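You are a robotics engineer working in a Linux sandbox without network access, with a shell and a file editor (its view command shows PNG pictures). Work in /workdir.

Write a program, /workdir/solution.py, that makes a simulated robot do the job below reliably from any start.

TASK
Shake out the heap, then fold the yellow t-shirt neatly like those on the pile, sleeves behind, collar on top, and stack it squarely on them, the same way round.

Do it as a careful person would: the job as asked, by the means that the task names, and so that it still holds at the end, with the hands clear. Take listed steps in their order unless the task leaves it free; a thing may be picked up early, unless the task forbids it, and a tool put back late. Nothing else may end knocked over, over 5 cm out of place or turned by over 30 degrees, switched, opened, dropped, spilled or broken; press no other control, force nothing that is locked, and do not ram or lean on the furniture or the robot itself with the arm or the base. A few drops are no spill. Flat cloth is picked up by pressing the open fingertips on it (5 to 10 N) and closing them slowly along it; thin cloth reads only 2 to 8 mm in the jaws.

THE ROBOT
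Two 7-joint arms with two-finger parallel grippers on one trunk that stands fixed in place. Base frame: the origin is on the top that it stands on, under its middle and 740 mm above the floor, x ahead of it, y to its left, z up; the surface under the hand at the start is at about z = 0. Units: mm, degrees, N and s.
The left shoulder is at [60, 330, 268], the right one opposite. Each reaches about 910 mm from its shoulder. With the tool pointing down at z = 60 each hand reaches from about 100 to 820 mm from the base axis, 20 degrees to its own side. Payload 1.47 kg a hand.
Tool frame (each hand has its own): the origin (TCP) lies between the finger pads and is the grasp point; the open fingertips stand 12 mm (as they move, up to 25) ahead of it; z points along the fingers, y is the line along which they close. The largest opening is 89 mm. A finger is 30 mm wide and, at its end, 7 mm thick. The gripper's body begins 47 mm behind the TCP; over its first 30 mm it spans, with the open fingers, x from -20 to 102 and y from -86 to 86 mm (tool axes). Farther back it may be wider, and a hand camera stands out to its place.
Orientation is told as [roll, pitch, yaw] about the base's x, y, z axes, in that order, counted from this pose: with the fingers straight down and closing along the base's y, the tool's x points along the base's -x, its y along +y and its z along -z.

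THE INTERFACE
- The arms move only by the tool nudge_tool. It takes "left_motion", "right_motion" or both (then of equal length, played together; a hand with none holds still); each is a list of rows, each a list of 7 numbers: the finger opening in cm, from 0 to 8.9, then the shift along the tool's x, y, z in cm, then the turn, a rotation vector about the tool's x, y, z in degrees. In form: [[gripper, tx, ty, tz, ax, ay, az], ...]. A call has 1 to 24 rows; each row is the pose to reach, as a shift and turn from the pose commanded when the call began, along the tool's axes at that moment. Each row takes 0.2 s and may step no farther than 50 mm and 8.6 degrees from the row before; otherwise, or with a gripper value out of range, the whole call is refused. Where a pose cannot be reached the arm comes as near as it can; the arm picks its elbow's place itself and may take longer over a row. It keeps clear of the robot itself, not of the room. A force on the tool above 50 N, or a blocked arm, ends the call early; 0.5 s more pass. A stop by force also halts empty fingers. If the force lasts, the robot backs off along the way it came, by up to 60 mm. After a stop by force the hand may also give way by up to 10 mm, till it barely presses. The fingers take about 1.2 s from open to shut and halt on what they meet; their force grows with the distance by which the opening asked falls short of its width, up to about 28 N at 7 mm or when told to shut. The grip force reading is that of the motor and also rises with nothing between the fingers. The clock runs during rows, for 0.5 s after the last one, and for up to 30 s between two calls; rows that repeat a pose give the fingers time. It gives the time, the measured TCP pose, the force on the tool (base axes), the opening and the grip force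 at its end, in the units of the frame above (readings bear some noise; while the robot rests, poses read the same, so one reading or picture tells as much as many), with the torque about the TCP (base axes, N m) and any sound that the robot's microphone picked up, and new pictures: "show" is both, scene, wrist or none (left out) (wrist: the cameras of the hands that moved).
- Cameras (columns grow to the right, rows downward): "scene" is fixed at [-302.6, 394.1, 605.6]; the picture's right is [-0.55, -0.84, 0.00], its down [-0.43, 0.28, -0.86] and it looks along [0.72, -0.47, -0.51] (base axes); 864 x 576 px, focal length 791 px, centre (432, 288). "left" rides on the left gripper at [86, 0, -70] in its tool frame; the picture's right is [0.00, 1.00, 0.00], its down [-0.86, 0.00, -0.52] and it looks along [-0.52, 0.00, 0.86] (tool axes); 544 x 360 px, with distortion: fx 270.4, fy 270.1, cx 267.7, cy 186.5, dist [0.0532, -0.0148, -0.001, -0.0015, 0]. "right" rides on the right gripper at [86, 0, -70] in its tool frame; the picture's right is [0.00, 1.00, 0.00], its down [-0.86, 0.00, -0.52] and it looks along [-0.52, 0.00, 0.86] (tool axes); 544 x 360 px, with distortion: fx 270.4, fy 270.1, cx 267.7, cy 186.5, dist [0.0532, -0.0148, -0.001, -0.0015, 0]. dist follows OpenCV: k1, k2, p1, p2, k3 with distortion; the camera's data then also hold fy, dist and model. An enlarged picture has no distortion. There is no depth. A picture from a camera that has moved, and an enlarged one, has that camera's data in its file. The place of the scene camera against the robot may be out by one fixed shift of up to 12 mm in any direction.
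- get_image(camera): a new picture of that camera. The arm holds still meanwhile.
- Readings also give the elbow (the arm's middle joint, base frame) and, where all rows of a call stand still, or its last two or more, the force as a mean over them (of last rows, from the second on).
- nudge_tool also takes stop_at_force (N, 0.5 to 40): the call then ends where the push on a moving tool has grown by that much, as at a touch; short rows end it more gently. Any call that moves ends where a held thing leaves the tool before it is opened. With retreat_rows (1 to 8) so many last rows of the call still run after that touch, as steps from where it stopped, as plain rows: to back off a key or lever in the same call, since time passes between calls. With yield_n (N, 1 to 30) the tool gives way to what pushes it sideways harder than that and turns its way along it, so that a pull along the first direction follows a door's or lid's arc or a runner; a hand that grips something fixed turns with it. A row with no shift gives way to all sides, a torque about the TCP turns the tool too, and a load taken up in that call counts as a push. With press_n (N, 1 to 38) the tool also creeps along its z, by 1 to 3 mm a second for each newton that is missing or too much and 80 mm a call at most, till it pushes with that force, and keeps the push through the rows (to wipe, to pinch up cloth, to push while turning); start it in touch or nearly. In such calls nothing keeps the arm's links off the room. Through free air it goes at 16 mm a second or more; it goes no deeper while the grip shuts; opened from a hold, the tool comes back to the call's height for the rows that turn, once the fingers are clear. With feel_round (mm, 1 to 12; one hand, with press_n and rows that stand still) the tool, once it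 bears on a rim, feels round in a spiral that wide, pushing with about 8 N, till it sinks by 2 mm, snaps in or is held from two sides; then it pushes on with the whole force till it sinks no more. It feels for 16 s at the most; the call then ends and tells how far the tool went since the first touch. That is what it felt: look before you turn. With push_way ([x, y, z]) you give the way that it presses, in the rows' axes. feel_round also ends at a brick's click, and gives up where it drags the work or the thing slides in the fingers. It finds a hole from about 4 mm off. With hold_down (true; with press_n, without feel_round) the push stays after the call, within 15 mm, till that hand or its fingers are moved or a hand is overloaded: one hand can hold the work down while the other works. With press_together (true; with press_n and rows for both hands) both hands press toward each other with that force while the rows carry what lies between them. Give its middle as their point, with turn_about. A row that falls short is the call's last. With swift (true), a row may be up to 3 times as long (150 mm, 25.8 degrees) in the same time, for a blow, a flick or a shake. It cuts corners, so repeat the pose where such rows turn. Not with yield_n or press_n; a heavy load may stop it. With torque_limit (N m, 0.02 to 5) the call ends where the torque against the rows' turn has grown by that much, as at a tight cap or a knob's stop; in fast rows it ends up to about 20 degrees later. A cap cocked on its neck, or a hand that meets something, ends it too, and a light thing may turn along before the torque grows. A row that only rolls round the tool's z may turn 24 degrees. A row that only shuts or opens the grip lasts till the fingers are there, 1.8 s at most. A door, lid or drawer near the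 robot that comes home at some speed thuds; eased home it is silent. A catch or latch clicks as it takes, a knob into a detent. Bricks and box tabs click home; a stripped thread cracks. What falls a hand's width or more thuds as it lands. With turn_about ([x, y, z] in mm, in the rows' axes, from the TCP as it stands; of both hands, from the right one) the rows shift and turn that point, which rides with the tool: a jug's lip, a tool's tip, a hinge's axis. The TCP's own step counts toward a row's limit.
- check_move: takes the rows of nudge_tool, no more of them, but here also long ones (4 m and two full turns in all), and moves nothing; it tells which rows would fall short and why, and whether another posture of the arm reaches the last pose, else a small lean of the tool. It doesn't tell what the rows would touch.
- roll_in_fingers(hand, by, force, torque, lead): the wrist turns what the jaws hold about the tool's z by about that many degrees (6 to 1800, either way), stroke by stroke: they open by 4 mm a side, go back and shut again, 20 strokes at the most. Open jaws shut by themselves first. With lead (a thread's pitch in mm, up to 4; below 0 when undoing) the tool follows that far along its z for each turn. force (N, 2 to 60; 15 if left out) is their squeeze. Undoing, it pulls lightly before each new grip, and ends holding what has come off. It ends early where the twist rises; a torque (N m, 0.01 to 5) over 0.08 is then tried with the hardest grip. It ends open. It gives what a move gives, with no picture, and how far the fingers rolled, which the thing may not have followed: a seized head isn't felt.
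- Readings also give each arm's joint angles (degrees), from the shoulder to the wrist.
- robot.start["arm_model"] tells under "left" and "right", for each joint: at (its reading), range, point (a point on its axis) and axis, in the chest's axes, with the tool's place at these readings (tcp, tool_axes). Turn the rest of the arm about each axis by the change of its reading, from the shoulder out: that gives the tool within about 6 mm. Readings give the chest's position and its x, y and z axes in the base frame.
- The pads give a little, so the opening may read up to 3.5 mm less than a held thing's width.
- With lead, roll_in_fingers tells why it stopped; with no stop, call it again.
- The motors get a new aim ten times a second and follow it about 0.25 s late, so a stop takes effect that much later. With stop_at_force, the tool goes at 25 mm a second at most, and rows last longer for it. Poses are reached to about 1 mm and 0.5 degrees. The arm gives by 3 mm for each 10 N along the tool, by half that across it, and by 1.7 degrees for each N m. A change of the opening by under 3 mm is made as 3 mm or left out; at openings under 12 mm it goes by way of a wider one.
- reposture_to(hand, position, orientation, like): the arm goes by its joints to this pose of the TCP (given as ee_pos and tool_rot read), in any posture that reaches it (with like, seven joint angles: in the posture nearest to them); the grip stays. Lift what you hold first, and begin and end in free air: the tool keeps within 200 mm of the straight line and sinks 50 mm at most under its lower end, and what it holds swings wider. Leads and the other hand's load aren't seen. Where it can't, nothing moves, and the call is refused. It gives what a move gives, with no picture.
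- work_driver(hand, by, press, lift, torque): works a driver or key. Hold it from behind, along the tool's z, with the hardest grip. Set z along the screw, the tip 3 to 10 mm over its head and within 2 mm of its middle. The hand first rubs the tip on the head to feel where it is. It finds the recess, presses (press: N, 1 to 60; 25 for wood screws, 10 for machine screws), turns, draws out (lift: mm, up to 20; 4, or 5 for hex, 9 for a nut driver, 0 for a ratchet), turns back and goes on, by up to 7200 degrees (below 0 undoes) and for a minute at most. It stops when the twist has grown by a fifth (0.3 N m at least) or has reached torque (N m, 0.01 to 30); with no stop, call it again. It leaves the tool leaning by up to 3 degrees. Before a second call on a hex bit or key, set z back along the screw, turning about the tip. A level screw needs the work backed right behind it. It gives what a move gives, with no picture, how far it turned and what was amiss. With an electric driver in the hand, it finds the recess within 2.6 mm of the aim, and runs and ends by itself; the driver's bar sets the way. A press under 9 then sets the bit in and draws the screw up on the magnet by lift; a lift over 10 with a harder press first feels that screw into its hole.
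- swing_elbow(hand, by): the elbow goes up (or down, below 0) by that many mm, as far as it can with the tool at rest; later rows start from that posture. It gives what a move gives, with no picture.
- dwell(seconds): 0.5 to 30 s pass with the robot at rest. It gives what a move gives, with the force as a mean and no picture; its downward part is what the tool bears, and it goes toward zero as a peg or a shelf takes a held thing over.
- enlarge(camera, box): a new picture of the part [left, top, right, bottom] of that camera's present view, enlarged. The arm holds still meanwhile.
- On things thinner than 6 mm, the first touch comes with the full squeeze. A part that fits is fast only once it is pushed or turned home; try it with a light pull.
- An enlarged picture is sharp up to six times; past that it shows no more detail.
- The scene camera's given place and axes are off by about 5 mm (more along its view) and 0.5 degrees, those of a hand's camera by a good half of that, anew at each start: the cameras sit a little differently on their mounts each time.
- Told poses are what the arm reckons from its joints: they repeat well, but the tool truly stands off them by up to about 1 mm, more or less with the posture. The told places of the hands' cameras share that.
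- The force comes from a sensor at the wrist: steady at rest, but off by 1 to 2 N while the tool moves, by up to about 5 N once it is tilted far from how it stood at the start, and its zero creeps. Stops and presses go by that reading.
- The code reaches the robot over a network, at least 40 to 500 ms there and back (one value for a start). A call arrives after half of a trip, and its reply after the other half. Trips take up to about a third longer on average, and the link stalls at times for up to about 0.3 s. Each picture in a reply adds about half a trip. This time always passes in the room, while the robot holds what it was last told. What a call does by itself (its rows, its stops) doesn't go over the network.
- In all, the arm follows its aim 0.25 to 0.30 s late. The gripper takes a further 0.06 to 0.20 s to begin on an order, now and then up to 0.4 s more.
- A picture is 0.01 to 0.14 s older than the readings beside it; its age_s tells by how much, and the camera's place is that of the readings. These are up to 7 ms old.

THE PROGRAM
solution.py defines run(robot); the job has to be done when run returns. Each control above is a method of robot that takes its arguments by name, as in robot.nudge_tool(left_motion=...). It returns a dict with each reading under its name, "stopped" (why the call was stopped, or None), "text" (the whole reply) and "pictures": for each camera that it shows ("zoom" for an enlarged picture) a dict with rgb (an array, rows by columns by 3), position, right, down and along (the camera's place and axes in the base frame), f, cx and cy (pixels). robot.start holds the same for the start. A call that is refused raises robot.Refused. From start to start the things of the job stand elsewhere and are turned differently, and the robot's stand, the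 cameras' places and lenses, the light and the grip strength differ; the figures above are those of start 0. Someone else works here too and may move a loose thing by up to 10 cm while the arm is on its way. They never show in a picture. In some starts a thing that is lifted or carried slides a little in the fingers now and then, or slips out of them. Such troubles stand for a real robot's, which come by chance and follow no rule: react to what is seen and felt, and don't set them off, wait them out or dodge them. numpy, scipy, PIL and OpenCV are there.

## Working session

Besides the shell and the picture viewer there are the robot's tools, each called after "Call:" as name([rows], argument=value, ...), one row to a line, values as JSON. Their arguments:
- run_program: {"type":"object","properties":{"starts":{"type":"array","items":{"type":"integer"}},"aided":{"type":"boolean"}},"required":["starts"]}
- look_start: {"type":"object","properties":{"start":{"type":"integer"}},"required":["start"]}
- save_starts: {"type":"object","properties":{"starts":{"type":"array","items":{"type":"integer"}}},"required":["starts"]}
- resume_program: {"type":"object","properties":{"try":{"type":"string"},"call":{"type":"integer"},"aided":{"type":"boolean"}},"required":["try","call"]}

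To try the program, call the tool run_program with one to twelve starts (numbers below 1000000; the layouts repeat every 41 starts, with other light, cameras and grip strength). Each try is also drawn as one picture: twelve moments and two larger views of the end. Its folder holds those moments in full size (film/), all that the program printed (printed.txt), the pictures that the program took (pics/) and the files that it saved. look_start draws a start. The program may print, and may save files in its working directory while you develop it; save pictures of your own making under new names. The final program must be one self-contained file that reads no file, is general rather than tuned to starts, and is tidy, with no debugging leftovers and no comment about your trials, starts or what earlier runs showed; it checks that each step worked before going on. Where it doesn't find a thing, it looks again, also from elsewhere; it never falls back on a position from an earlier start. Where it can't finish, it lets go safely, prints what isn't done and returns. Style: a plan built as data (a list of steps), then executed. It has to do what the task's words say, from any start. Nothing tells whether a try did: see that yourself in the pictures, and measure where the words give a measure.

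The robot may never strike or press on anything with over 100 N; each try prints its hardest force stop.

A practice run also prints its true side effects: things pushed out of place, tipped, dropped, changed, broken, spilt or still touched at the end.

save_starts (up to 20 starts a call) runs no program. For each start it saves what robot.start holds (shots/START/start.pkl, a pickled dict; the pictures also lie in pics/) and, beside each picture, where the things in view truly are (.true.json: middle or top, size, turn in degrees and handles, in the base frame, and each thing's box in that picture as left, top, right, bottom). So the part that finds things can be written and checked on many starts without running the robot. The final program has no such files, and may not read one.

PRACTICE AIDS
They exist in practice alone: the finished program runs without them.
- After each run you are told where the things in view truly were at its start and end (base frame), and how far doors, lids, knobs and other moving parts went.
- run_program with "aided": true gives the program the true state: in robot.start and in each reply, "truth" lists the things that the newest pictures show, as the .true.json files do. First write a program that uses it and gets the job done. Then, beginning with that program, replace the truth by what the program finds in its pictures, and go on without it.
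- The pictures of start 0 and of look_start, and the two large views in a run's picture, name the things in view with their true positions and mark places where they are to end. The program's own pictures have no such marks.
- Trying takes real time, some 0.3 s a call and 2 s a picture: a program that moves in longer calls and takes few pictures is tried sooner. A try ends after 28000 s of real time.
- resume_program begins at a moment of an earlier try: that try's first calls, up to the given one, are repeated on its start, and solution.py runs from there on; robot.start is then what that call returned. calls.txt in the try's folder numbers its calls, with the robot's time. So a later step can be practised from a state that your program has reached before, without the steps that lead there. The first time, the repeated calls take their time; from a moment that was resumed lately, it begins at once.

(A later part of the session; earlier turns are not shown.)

```bash
cd /workdir; ls; wc -l src/*.py dev/*.py
```

```text
dev
pics
runs
shots
solution.py
src
start0
   280 src/a_arms.py
   101 src/b_vision.py
    93 src/c_shapes.py
   191 src/d_hands.py
   163 src/e_pile.py
   172 src/f_folder.py
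   213 src/g_job.py
     8 dev/aid1.py
    83 dev/base0.py
    12 dev/chroma.py
    82 dev/dbg.py
    31 dev/dbg2.py
   193 dev/e1.py
    61 dev/e2.py
   135 dev/e3.py
    59 dev/e4.py
    44 dev/e5.py
    71 dev/e6.py
    61 dev/e7.py
    52 dev/fake.py
    36 dev/kin.py
    11 dev/looks.py
    22 dev/off.py
    35 dev/ortho.py
    11 dev/p1.py
     8 dev/pv.py
    11 dev/rgbview.py
     9 dev/sheet.py
    44 dev/sim.py
    24 dev/stage.py
     9 dev/sv.py
    10 dev/t1.py
    11 dev/t2.py
    21 dev/t3.py
    19 dev/t4.py
    32 dev/top.py
    20 dev/why.py
  2438 total
```

```bash
cd /workdir; cat src/a_arms.py src/b_vision.py
```

```text
"""Shakes out a heaped t-shirt, folds it and stacks it on a pile of folded ones.

Lengths are in mm, angles in degrees and forces in N, all in the base frame.
"""
from collections import namedtuple
from contextlib import suppress
from functools import partial

import cv2
import numpy as np
from scipy import ndimage, optimize
from scipy.spatial.transform import Rotation

HANDS = ("left", "right")
SIDE = {"left": 1, "right": -1}
OTHER = {"left": "right", "right": "left"}
SHOULDER = {hand: np.array([60.0, 330.0 * SIDE[hand]]) for hand in HANDS}
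DOWN = np.diag([-1.0, 1.0, -1.0])
YAW_MIDDLE = 140
MAX_ROWS = 24
OPEN = 89
WORKPLACE_X = (-180, 630)


class Setback(Exception):
    """A step did not work; the shirt has to be looked at again."""


def heading(angle):
    return np.array([np.cos(np.radians(angle)), np.sin(np.radians(angle))])


def angle_of(vector):
    return np.degrees(np.arctan2(vector[1], vector[0]))


def unit(vector):
    return np.asarray(vector, float) / max(np.linalg.norm(vector), 1e-9)


def across(vector):
    return np.array([-vector[1], vector[0]])


def wrap(angle, middle=0.0, period=360):
    return (angle - middle + period / 2) % period - period / 2 + middle


def finger_reach(opening):
    """How far the fingertips stand ahead of the TCP at this opening."""
    return np.sqrt(55.0**2 - ((opening - 18) / 2) ** 2) - 30


class Pose(namedtuple("Pose", "x y z yaw lean_x lean_y grip")):
    """A hand's pose: the lean tips the wrist toward that horizontal direction."""

    @classmethod
    def at(cls, xy, z, yaw, lean=(0, 0), grip=0):
        return cls(xy[0], xy[1], z, yaw, lean[0], lean[1], grip)

    @property
    def xy(self):
        return np.array(self[:2])

    @property
    def place(self):
        return np.array(self[:3])

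    @property
    def lean(self):
        return np.array(self[4:6])

    @property
    def axes(self):
        tip = Rotation.from_rotvec([-self.lean_y, self.lean_x, 0], degrees=True)
        return (tip * Rotation.from_euler("z", self.yaw, degrees=True)).as_matrix() @ DOWN

    def but(self, xy=None, lean=None, **fields):
        if xy is not None:
            fields.update(x=xy[0], y=xy[1])
        if lean is not None:
            fields.update(lean_x=lean[0], lean_y=lean[1])
        return self._replace(**fields)

    def raised(self, by):
        return self._replace(z=self.z + by)


class Arm:
    """One arm's geometry, to foresee its postures and the room that it takes up."""

    HAND_BALLS = np.array([[86, 0, -70, 27], [60, 0, -105, 15], [0, 28, -75, 38], [0, -28, -75, 38], [0, 0, -130, 50],
                           [0, 0, -195, 52], [0, 0, -262, 55], [0, 0, -25, 20], [0, 0, -25, 20]], float)
    ARM_RADII = [62, 52, 52, 58, 88]
    RADII = np.r_[HAND_BALLS[:, 3], ARM_RADII]

    def __init__(self, model, chest):
        self.zero, self.limits = np.array(model["at"]), np.array(model["range"])
        self.points = np.array(model["point"]) + chest
        self.spins = np.array([unit(axis) for axis in model["axis"]])
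        self.skews = np.cross(np.eye(3), self.spins[:, None])
        self.tcp, self.tool = np.array(model["tcp"]) + chest, np.array(model["tool_axes"]).T

    def chain(self, joints):
        """The tool's place and axes, and each joint's point and axis."""
        turn, shift, points, spins = np.eye(3), np.zeros(3), [], []
        for angle, point, spin, skew in zip(np.radians(joints - self.zero), self.points, self.spins, self.skews):
            points.append(turn @ point + shift)
            spins.append(turn @ spin)
            turn = turn @ (np.eye(3) + np.sin(angle) * skew + (1 - np.cos(angle)) * skew @ skew)
            shift = points[-1] - turn @ point
        return turn @ self.tcp + shift, turn @ self.tool, np.array(points), np.array(spins)

    def step(self, joints, goal_place, goal_axes, elbow_lift=0.0):
        """The least change of the joints toward a tool pose, with a swing that raises the elbow."""
        place, axes, points, spins = self.chain(joints)
        error = np.r_[(goal_place - place) / 1000, np.cross(axes.T, goal_axes.T).sum(0) / 2]
        rates = np.hstack([np.cross(spins, place - points) / 1000, spins]).T
        swing = elbow_lift * np.r_[np.cross(spins[:3], points[3] - points[:3])[:, 2] / 1000, np.zeros(4)]
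        change = swing + rates.T @ np.linalg.solve(rates @ rates.T + 1e-5 * np.eye(6), error - rates @ swing)
        return joints + np.degrees(change), points, spins

    def elbow_raised(self, joints):
        place, axes = self.chain(joints)[:2]
        for _ in range(40):
            joints = self.step(joints, place, axes, 2.0)[0]
        return joints

    def solve(self, joints, pose, elbow_lift=0.0):
        """The joints that reach a pose, starting from a rough guess."""
        for _ in range(30):
            change = self.step(joints, pose.place, pose.axes, elbow_lift)[0] - joints
            joints = joints + change * min(1, 15 / max(np.abs(change).max(), 1e-9))
        return joints

    def balls(self, joints, grip):
        """The middles of the balls that cover the hand, the forearm and the elbow."""
        place, axes, points, spins = self.chain(joints)
        hand = self.HAND_BALLS[:, :3].copy()
        hand[-2:, 1] = grip / 2 + 22, -grip / 2 - 22
        wrist, elbow = points[4], points[3]
        forearm = spins[4] * np.sign(spins[4] @ (elbow - wrist))
        return np.vstack([place + hand @ axes.T, wrist + np.outer([0, 90, 180, 270], forearm), elbow])

    def follow(self, joints, track):
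        """The joints at a track's end, the balls that cover the arm along it, and its least distance from a stop."""
        balls, slack = [], np.inf
        for pose in track:
            goal = pose.axes
            joints = self.step(self.step(joints, pose.place, goal)[0], pose.place, goal)[0]
            slack = min(slack, (joints - self.limits[:, 0]).min(), (self.limits[:, 1] - joints).min())
            balls.append(self.balls(joints, pose.grip))
        return joints, np.array(balls), slack


def fixed_balls():
    """The camera pole with its bracket, and the arms' feet and shoulders, as (x, y, z, radius)."""
    pole = [[0, 0, 20, 52], [35, 0, 65, 35]] + [[-0.25 * z, 0, 70 + z, 30] for z in range(0, 700, 50)]
    feet = [[*SHOULDER[hand], z, radius] for hand in HANDS for z, radius in ((30, 64), (110, 58), (190, 60), (268, 85))]
    return np.array(pole + feet, float)


def room_left(balls):
    """The least gap between the arms, and from them to the trunk, the table and the bounds of the workplace."""
    fixed, radii = fixed_balls(), Arm.RADII
    left, right = balls["left"], balls["right"]
    gaps = [(np.linalg.norm(left[:, :, None] - right[:, None], axis=3) - radii[:, None] - radii).min()]
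    for arm in (left, right):
        hand = arm[:, :len(Arm.HAND_BALLS)]
        gaps += [(np.linalg.norm(hand[:, :, None] - fixed[:, :3], axis=3) - Arm.HAND_BALLS[:, 3:] - fixed[:, 3]).min(),
                 (arm[..., 0] - radii).min() - WORKPLACE_X[0], WORKPLACE_X[1] - (arm[..., 0] + radii).max(),
                 (hand[:, 0, 2] - radii[0]).min()]
    return min(gaps)


class Arms:
    """Moves the hands along way points given in the base frame."""

    def __init__(self, robot):
        self.robot = robot
        self.reply = robot.start
        self.arm = {hand: Arm(robot.start["arm_model"][hand], robot.start["chest position"]) for hand in HANDS}
        self.pose = {}
        for hand in HANDS:
            width = self.width(hand)
            self.read_pose(hand, YAW_MIDDLE * SIDE[hand], min(width, OPEN) if width > 20 else 0)

    def width(self, hand):
        return self.reply[hand + "_width"]

    def read_pose(self, hand, yaw_near, grip):
        """Takes the commanded pose from the readings, allowing for the arm's give."""
        axes = Rotation.from_euler("xyz", self.reply[hand + "_tool_rot"], degrees=True).as_matrix() @ DOWN
        place = np.array(self.reply[hand + "_ee_pos"], float)
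        force = np.array(self.reply[hand + "_force"], float)
        if np.linalg.norm(force) > 4:
            place -= 0.15 * (force + axes[:, 2] * (force @ axes[:, 2]))
        lean = -unit(axes[:2, 2]) * np.degrees(np.arccos(np.clip(-axes[2, 2], -1, 1)))
        spin = Pose(0, 0, 0, 0, *lean, 0).axes @ DOWN
        yaw = angle_of((spin.T @ axes @ DOWN)[:2, 0])
        self.pose[hand] = Pose(*place, wrap(yaw, yaw_near), *lean, grip)

    def joints(self, hand):
        return np.array(self.reply[hand + "_joint angles"], float)

    def rows(self, hand, poses):
        start, rows, last = self.pose[hand], [], np.zeros(3)
        back = start.axes.T
        for pose in poses:
            turn = Rotation.from_matrix(back @ pose.axes).as_rotvec(degrees=True)
            last = min(turn, turn - 360 * unit(turn), key=lambda option: np.linalg.norm(option - last))
            rows.append([float(pose.grip) / 10, *(back @ (pose.place - start.place) / 10).tolist(), *last.tolist()])
        return rows

    def divide(self, ways, step, turn, starts=None):
        """Cuts the hands' way points into rows that they pass together."""
        tracks = {hand: [(starts or self.pose)[hand]] for hand in ways}
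        for goals in zip(*ways.values()):
            legs = [(np.array(tracks[hand][-1]), np.array(goal)) for hand, goal in zip(ways, goals)]
            count = max(max(np.linalg.norm((b - a)[:3]) / step, np.linalg.norm((b - a)[3:6]) / turn) for a, b in legs)
            count = max(1, int(np.ceil(count)))
            for hand, (a, b) in zip(ways, legs):
                tracks[hand] += [Pose(*(a + (b - a) * k / count)[:6], b[6]) for k in range(1, count + 1)]
        return {hand: track[1:] for hand, track in tracks.items()}

    def room(self, *stages, postures=None):
        """The least gap on these ways, with the elbows raised between stages; a joint near its stop counts as one.

        A hand with a posture, (pose, joints), starts from there.
        """
        poses, joints, gaps = dict(self.pose), {hand: self.joints(hand) for hand in HANDS}, []
        for hand, posture in (postures or {}).items():
            poses[hand], joints[hand] = posture
        for number, ways in enumerate(stages):
            tracks, balls = self.divide(ways, 45, 14, poses), {}
            for hand in HANDS:
                if number and hand in ways:
                    joints[hand] = self.arm[hand].elbow_raised(joints[hand])
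                track = tracks.get(hand, [poses[hand]])
                joints[hand], balls[hand], slack = self.arm[hand].follow(joints[hand], track)
                poses[hand] = track[-1]
                gaps += [12 + 2 * slack] if hand in ways else []
            gaps.append(room_left(balls))
        return min(gaps)

    def raise_elbow(self, hand):
        arm, joints = self.arm[hand], self.joints(hand)
        if np.linalg.norm(arm.chain(arm.elbow_raised(joints))[2][3] - arm.chain(joints)[2][3]) > 25:
            self.reply = self.robot.swing_elbow(hand=hand, by=200)
            self.read_pose(hand, self.pose[hand].yaw, self.pose[hand].grip)

    def reachable(self, ways):
        tracks = self.divide(ways, 1e4, 60)
        motion = {hand + "_motion": self.rows(hand, track) for hand, track in tracks.items()}
        try:
            return "fall short" not in self.robot.check_move(**motion)["text"]
        except self.robot.Refused:
            return False

    def play(self, tracks, **options):
        motion = {hand + "_motion": self.rows(hand, track) for hand, track in tracks.items()}
        self.reply = self.robot.nudge_tool(**motion, **options)
        for hand, track in tracks.items():
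            self.read_pose(hand, track[-1].yaw, track[-1].grip)

    def move(self, ways, step=45, turn=7.5, show="none", **options):
        """Follows the way points; raises Setback if the hands do not get there."""
        tracks = self.divide(ways, step, turn)
        count = len(next(iter(tracks.values())))
        for part in np.array_split(np.arange(count), -(-count // MAX_ROWS)):
            piece = {hand: track[part[0]:part[-1] + 1] for hand, track in tracks.items()}
            shown = show if part[-1] == count - 1 else "none"
            self.play(piece, show=shown, **options)
            if "left the tool" in (self.reply["stopped"] or "") and all(track[-1].grip for track in piece.values()):
                self.play(self.divide({hand: track[-1:] for hand, track in piece.items()}, step, turn), show=shown, **options)
            if self.reply["stopped"]:
                raise Setback(self.reply["stopped"])
            for hand, track in piece.items():
                if np.linalg.norm(self.pose[hand].place - track[-1].place) > 10:
                    raise Setback(f"the {hand} hand did not reach its place")


def project(picture, points):
    """Picture columns and rows of base-frame points; -1 behind the camera."""
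    rays = points - np.asarray(picture["position"])
    depth = rays @ np.asarray(picture["along"])
    ahead = depth > 1
    depth = np.where(ahead, depth, 1)
    x, y = rays @ np.asarray(picture["right"]) / depth, rays @ np.asarray(picture["down"]) / depth
    if picture.get("dist") is not None:
        k1, k2, p1, p2, k3 = picture["dist"]
        r = np.minimum(x * x + y * y, 2.5)
        gain = 1 + k1 * r + k2 * r**2 + k3 * r**3
        x, y = x * gain + 2 * p1 * x * y + p2 * (r + 2 * x * x), y * gain + p1 * (r + 2 * y * y) + 2 * p2 * x * y
    columns = picture["f"] * x + picture["cx"]
    rows = picture.get("fy", picture["f"]) * y + picture["cy"]
    return np.where(ahead, columns, -1).astype(np.float32), np.where(ahead, rows, -1).astype(np.float32)


class Grid:
    """A level window seen from above: rows run against x, columns against y."""

    def __init__(self, x_range, y_range, cell):
        self.corner, self.cell = np.array([x_range[1], y_range[1]], float), cell
        self.x, self.y = np.meshgrid(np.arange(x_range[1], x_range[0], -cell),
                                     np.arange(y_range[1], y_range[0], -cell), indexing="ij")

    def points(self, z):
        return np.dstack([self.x, self.y, np.full(self.x.shape, z)])

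    def places(self, mask):
        return np.column_stack([self.x[mask], self.y[mask]])

    def sample(self, layer, places):
        index = (self.corner - np.asarray(places, float)) / self.cell
        return ndimage.map_coordinates(layer, np.moveaxis(np.atleast_2d(index), -1, 0), output=float, order=1,
                                       mode="nearest")

    def fill(self, outline):
        mask = np.zeros(self.x.shape, np.uint8)
        index = (self.corner - outline)[:, ::-1] / self.cell
        return cv2.fillPoly(mask, [np.round(index * 8).astype(np.int32)], 1, shift=3) > 0


class Photo:
    """A hand camera's picture, with how yellow each pixel is against the wooden top."""

    YELLOW_OVER_WOOD = 0.43
    FINGER_ROW = 205

    def __init__(self, picture):
        self.picture = picture
        rgb = cv2.GaussianBlur(np.asarray(picture["rgb"], np.float32), (0, 0), 0.8) + 2
        self.light = np.log(rgb[..., 0] + rgb[..., 1])
        self.green = np.log(rgb[..., 1] / rgb[..., 0])
        tint = self.green + np.log(rgb[..., 1] / rgb[..., 2])
        rows, columns = np.indices(tint.shape)
        height, width = tint.shape
        inside = (np.minimum(rows, height - 1 - rows) > 1) & (np.minimum(columns, width - 1 - columns) > 1)
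        self.trust = (inside * np.exp(-np.hypot(columns - width / 2, rows - height / 2) / 50)).astype(np.float32)
        bench = Grid((110, 330), picture["position"][1] + np.array([-330, 330]), 8).points(0)
        clear = self.pick(self.trust * (rows < self.FINGER_ROW), bench) > 0
        tints, greens, lights = (self.pick(layer, bench)[clear] for layer in (tint, self.green, self.light))
        wood = np.abs(tints - np.percentile(tints, 15)) < 0.15
        self.yellow = (tint - np.median(tints[wood])) / self.YELLOW_OVER_WOOD
        self.green -= np.median(greens[wood])
        dark = (self.light < np.median(lights[wood]) - 0.8) & (self.yellow < 0.5)
        fingers = ndimage.binary_opening((rows > self.FINGER_ROW) & (dark | (self.yellow < -0.4)), iterations=2)
        self.trust[ndimage.distance_transform_edt(~fingers) < 9] = 0

    def pick(self, layer, points):
        return cv2.remap(layer, *project(self.picture, points), cv2.INTER_LINEAR)


class TopView:
    """Photos laid together on a level plane."""

    def __init__(self, photos, grid, z=3):
        self.photos, self.grid, self.z = photos, grid, z
        points = grid.points(z)
        self.trust = np.array([photo.pick(photo.trust, points) for photo in photos])
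        self.seen = self.trust.max(0) > 0
        self.yellow = self.blend([photo.pick(photo.yellow, points) for photo in photos])
        self.green = self.blend([photo.pick(photo.green, points) for photo in photos])
        self.lights = [photo.pick(photo.light, points) for photo in photos]
        self.cloth = ndimage.binary_opening(self.seen & (self.yellow > 0.55), iterations=2)

    def blend(self, layers):
        return (np.array(layers) * self.trust).sum(0) / np.maximum(self.trust.sum(0), 1e-12)

    def patches(self, least_area=6000):
        """The separate pieces of cloth in view, the largest first."""
        labels, count = ndimage.label(self.cloth)
        areas = ndimage.sum(self.cloth, labels, range(1, count + 1)) * self.grid.cell**2
        return [ndimage.binary_fill_holes(labels == k + 1) for k in np.argsort(-areas) if areas[k] > least_area]

    def creases(self):
        """Thin dark lines, such as seams and edges, as a share of the brightness."""
        fine, wide = 1.5 / self.grid.cell, 6 / self.grid.cell
        return self.blend([cv2.GaussianBlur(light, (0, 0), wide) - cv2.GaussianBlur(light, (0, 0), fine)
                           for light in self.lights])
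```

```bash
cd /workdir; cat src/c_shapes.py src/d_hands.py
```

```text
class Frame:
    """Places on a garment: u from its collar toward its hem, v to the left of that."""

    def __init__(self, collar, angle):
        self.collar, self.angle = np.asarray(collar, float), angle
        self.along = heading(angle)
        self.side = across(self.along)

    def place(self, u, v=0.0):
        return self.collar + np.multiply.outer(u, self.along) + np.multiply.outer(v, self.side)

    def local(self, places):
        offset = np.asarray(places) - self.collar
        return offset @ self.along, offset @ self.side


class Patch:
    """One piece of cloth in a top view."""

    def __init__(self, view, mask):
        self.view, self.grid, self.mask = view, view.grid, mask
        self.places = self.grid.places(mask)
        self.rim = self.grid.places(mask & ~ndimage.binary_erosion(mask))
        self.middle = self.places.mean(0)
        self.area = len(self.places) * self.grid.cell**2
        inner, outer = ndimage.distance_transform_edt(mask), ndimage.distance_transform_edt(~mask)
        self.depth_map = np.where(mask, inner - 0.5, 0.5 - outer) * self.grid.cell

    def depth(self, places):
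        """How far inside the cloth these places are; below zero outside."""
        return self.grid.sample(self.depth_map, places)

    def tip(self, direction, near=None):
        """The part of the rim, or of the rim near a place, that lies farthest in that direction."""
        reach = self.rim @ unit(direction)
        if near is not None:
            reach = reach - 3 * np.maximum(np.linalg.norm(self.rim - near, axis=1) - 60, 0)
        return self.rim[reach > reach.max() - 3].mean(0)

    def far_ends(self):
        """The two tips that lie farthest apart."""
        ways = [heading(angle) for angle in range(0, 180, 2)]
        way = max(ways, key=lambda way: np.ptp(self.rim @ way))
        return self.tip(way), self.tip(-way)

    def inward(self, tip, by):
        """A place on the cloth that far in from a tip."""
        near = self.places[np.linalg.norm(self.places - tip, axis=1) < 2 * by]
        return tip - by * unit(tip - near.mean(0))

    def edge(self, start, way):
        """Where a line from a place on the cloth last leaves it."""
        line = start + np.outer(np.arange(0, 320.0), way)
        on_cloth = np.flatnonzero(self.depth(line) > 0)
        return line[on_cloth[-1]] if len(on_cloth) else line[0]


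SHIRT_LENGTH, SHIRT_HALF_WIDTH, COLLAR_HALF_WIDTH = 425, 161, 58
SHOULDER_POINT, ARMPIT = (36, 143), 185
PACKET_LENGTH, PACKET_HALF_WIDTH = 221, 92


def shirt_edges(folded_sides=()):
    """Points along the neck, shoulders, sides and hem of the shirt, as (u, v), with these sides folded in."""
    neck = [((11, 0), (8, 35), 2), ((SHIRT_LENGTH, 60), (SHIRT_LENGTH, 10), 3)]
    open_side = [((0, COLLAR_HALF_WIDTH), SHOULDER_POINT, 7), ((SHIRT_LENGTH, 126), (SHIRT_LENGTH, 80), 3),
                 ((ARMPIT + 45, SHIRT_HALF_WIDTH), (SHIRT_LENGTH - 30, SHIRT_HALF_WIDTH), 10)]
    folded_side = [((0, COLLAR_HALF_WIDTH), (8, 75), 2), ((45, PACKET_HALF_WIDTH), (SHIRT_LENGTH - 30, PACKET_HALF_WIDTH), 14)]
    return np.vstack([np.linspace(*line) * [1, side] for side in (1, -1)
                      for line in neck + (folded_side if side in folded_sides else open_side)])


def fit_outline(patch, folded_sides=(), angles=(0, 180)):
    """The frame in which the shirt's edges best follow the patch's rim, and by how much they miss it."""
    edges = shirt_edges(folded_sides)

    def misses(values):
        return patch.depth(Frame(values[:2], values[2]).place(*edges.T))

    def guess(angle):
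        return [*(patch.middle - Frame((0, 0), angle).place(210, -35 * sum(folded_sides))), angle]

    fits = [optimize.least_squares(misses, guess(angle), loss="soft_l1", f_scale=4, diff_step=1e-3,
                                   x_scale=[1, 1, 0.3], max_nfev=30) for angle in angles]
    best = min(fits, key=lambda fit: fit.cost)
    return Frame(best.x[:2], best.x[2]), np.abs(best.fun)


def hem_corners(patch, toward):
    """The two corners of the end of the cloth that lies in that direction, by the hand on their side."""
    return {hand: patch.tip(toward + [0, 0.8 * SIDE[hand]]) for hand in HANDS}


PINCH_FORCE = 7
AMPLE_ROOM = 18
SHOULDER_TURN = 70
LONGEST_SPAN = 615


def wrist_and_elbow(hand, pose):
    """Roughly how far the wrist is from the shoulder's axis and from the shoulder, and the elbow's x."""
    tool = pose.axes[:, 2]
    flange = pose.place - 269 * tool - [*SHOULDER[hand], 268]
    out = np.array([*unit(flange[:2]), 0])
    wrist = flange - 76 * unit(np.cross(tool, np.cross(out, tool)))
    radius, span = wrist @ out, np.linalg.norm(wrist)
    bend = np.arccos(np.clip((298**2 + span**2 - 351**2) / (2 * 298 * span), -1, 1))
    return radius, span, SHOULDER[hand][0] + out[0] * 298 * np.cos(np.arctan2(wrist[2], radius) + bend)


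def eased(hand, pose, way=(1.0, 0.0)):
    """The pose, leant along that line just enough for the arm to be neither cramped nor stretched."""
    way = np.asarray(way) * (1 if (pose.xy - SHOULDER[hand]) @ way >= 0 else -1)
    stretched = wrist_and_elbow(hand, pose)[1] > LONGEST_SPAN
    for lean in range(0, 44, 2):
        leant = pose.but(lean=pose.lean + lean * (-way if stretched else way))
        radius, span, elbow_x = wrist_and_elbow(hand, leant)
        if radius > 145 and elbow_x > -35 and span <= LONGEST_SPAN:
            break
    return leant


def wrist_turn(hand, pose):
    """The last joint's turn from its stop, 0 to 360."""
    out = (pose.place - 269 * pose.axes[:, 2])[:2] - SHOULDER[hand]
    return (pose.yaw - angle_of(out)) * SIDE[hand]


def wound(hand, way, period=180):
    """The way with each further half or whole turn of the jaws that the wrist allows."""
    ways = [[pose.but(yaw=pose.yaw + period * k) for pose in way] for k in range(-4, 5)]
    return [way for way in ways if all(8 < wrist_turn(hand, pose) < 352 for pose in way)]


def camera_gap(ways):
    """A quick measure of the room between each hand's camera and the other hand."""
    gaps = []
    for poses in zip(*ways.values()):
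        cameras = [pose.place + pose.axes @ [86, 0, -70] for pose in poses]
        bodies = [pose.place + pose.axes @ [0, 0, -70] for pose in poses]
        gaps += [np.linalg.norm(cameras[0] - cameras[1]) - 54]
        gaps += [np.linalg.norm(camera - body) - 65 for camera, body in zip(cameras, bodies[::-1])]
    return min(gaps)


class Hands(Arms):
    """Cloth handling with one hand or both."""

    def routes(self, goals):
        """Ways through free air to these poses: straight, or turning the hands while they are well apart."""
        def apart(hand, like, x=None):
            x = np.clip(like.x, 210, 450) if x is None else x
            return eased(hand, Pose.at((x, 170 * SIDE[hand]), 260, like.yaw, grip=goals[hand].grip))

        now = self.pose
        yield {hand: [goal] for hand, goal in goals.items()}
        yield {hand: [apart(hand, goal), goal] for hand, goal in goals.items()}
        yield {hand: [apart(hand, now[hand]), goal] for hand, goal in goals.items()}
        yield {hand: [apart(hand, now[hand]), apart(hand, now[hand], 345), apart(hand, goal, 345), apart(hand, goal), goal]
               for hand, goal in goals.items()}

    def roomiest(self, options, stages_of=lambda option: [option]):
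        """The first option with ample room, else the one with the most; None if all are too tight."""
        rated = []
        for option in options:
            stages = stages_of(option)
            rated.append((self.room(*stages), option))
            if rated[-1][0] >= AMPLE_ROOM and self.reachable(stages[0]):
                return option
        rated = sorted((pair for pair in rated if 0 < pair[0] < AMPLE_ROOM), key=lambda pair: -pair[0])
        return next((option for _, option in rated[:6] if self.reachable(stages_of(option)[0])), None)

    def travel(self, route, **options):
        """Moves empty hands through free air."""
        self.move({hand: way + way[-1:] for hand, way in route.items()}, step=60, turn=14, swift=True, **options)

    def go_to(self, goals, **options):
        route = self.roomiest(self.routes(goals))
        if route is None:
            for hand in goals:
                self.raise_elbow(hand)
            route = self.roomiest(self.routes(goals))
        if route is None:
            raise Setback("no free way for the arms")
        self.travel(route, **options)

    def approach(self, plans, breaks=()):
        """Brings the hands over the start of the best of these plans, and returns it with its turn of the jaws.

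        The breaks are the way points before which the elbows will be raised.
        """
        def stages(option):
            route, ways = option
            cuts = [0, *breaks, None]
            return [{hand: route[hand] * (start == 0) + way[start:end] for hand, way in ways.items()}
                    for start, end in zip(cuts, cuts[1:])]

        def options():
            for plan in plans:
                turned = [{}]
                for hand, way in plan.items():
                    turned = [{**ways, hand: option} for ways in turned for option in wound(hand, way)]
                for ways in turned:
                    if len(ways) == 1 or camera_gap(ways) > 0:
                        for route in self.routes({hand: self.hover(hand, way[0]) for hand, way in ways.items()}):
                            yield route, ways

        best = self.roomiest(options(), stages)
        if best is None:
            raise Setback("out of reach")
        self.travel(best[0])
        return best[1]

    def upright(self, hand, pose, shoulder_turn=None):
        """The joints that reach a pose with the elbow at its highest, or with the shoulder turned as given."""
        bearing = -SIDE[hand] * angle_of((pose.place - 269 * pose.axes[:, 2])[:2] - SHOULDER[hand])
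        joints = self.arm[hand].solve(np.array([bearing, 10, 0, 100, 0, 90, wrist_turn(hand, pose) - 180]), pose, 1.0)
        if shoulder_turn is None:
            return joints
        return self.arm[hand].solve(joints + (shoulder_turn - joints[0]) * np.array([1, 0, -1, 0, 0, 0, 0]), pose)

    def swing_room(self, hand, joints):
        """The least gap while the arm goes by its joints to that posture."""
        way = np.linspace(self.joints(hand), joints, 12)
        other = OTHER[hand]
        return room_left({hand: np.array([self.arm[hand].balls(stop, OPEN) for stop in way]),
                          other: self.arm[other].balls(self.joints(other), OPEN)[None]})

    def swing(self, hand, pose, joints):
        """Takes an empty hand to a pose by way of its joints."""
        turn = Rotation.from_matrix(pose.axes @ DOWN).as_euler("xyz", degrees=True)
        try:
            self.reply = self.robot.reposture_to(hand=hand, position=pose.place.tolist(), orientation=turn.tolist(),
                                                 like=joints.tolist())
        except self.robot.Refused as refusal:
            raise Setback(str(refusal)) from refusal
        self.read_pose(hand, pose.yaw, self.pose[hand].grip)

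    def square_elbows(self):
        """Brings the arms back to the posture in which the elbows give way sideways, not backward."""
        for hand in HANDS:
            if abs(self.joints(hand)[0] - SHOULDER_TURN) > 14:
                self.swing(hand, self.pose[hand], self.upright(hand, self.pose[hand], SHOULDER_TURN))

    @staticmethod
    def touching(xy, surface, yaw, lean=(0, 0), opening=0):
        """The pose in which the fingertips meet a level surface at this place."""
        pose = Pose.at(xy, 0, yaw, lean, opening)
        axes = pose.axes
        tips = axes[:, 2] * finger_reach(opening)
        drop = abs(axes[2, 0]) * 15 + abs(axes[2, 1]) * (opening / 2 + 7)
        return pose.but(xy=pose.xy - tips[:2], z=surface - tips[2] + drop)

    def pinch_pose(self, hand, xy, closing, opening=40, surface=3):
        """Fingertips on the cloth at this place, closing along that line."""
        yaw = angle_of(closing) - 90
        lean = eased(hand, self.touching(xy, surface, yaw, opening=opening), across(unit(closing))).lean
        return self.touching(xy, surface, yaw, lean, opening)

    @staticmethod
    def hover(hand, pose):
        return eased(hand, pose.raised(85))

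    def pinch(self, poses, force=PINCH_FORCE, slide=(0, 0)):
        """Presses the open fingertips on the cloth and closes them along it, the hands sliding meanwhile."""
        self.move({hand: [pose.raised(25), pose.raised(4)] for hand, pose in poses.items()}, step=35)
        shares = (0.3, 0.65, 1, 1) if np.any(slide) else (0,)
        self.play({hand: [self.pose[hand]] * 2 + [self.pose[hand].but(xy=self.pose[hand].xy + share * np.asarray(slide), grip=0)
                                                  for share in shares] for hand in poses}, press_n=force)
        self.check_hold(poses)

    def check_hold(self, hands):
        for hand in hands:
            if self.width(hand) < 0.4:
                raise Setback(f"the {hand} hand holds nothing")

    def release(self, opening=45, sweep=(0, 0)):
        """Opens both hands and lifts them off; with a sweep they first brush the edge that they held flat."""
        self.move({hand: [self.pose[hand].but(grip=opening)] for hand in HANDS})
        swept = {hand: pose.but(xy=pose.xy + sweep) for hand, pose in self.pose.items()}
        self.move({hand: [pose, pose.but(xy=pose.xy + 0.2 * np.asarray(sweep)).raised(25), self.hover(hand, pose)]
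                   for hand, pose in swept.items()}, step=18 if np.any(sweep) else 45)
```

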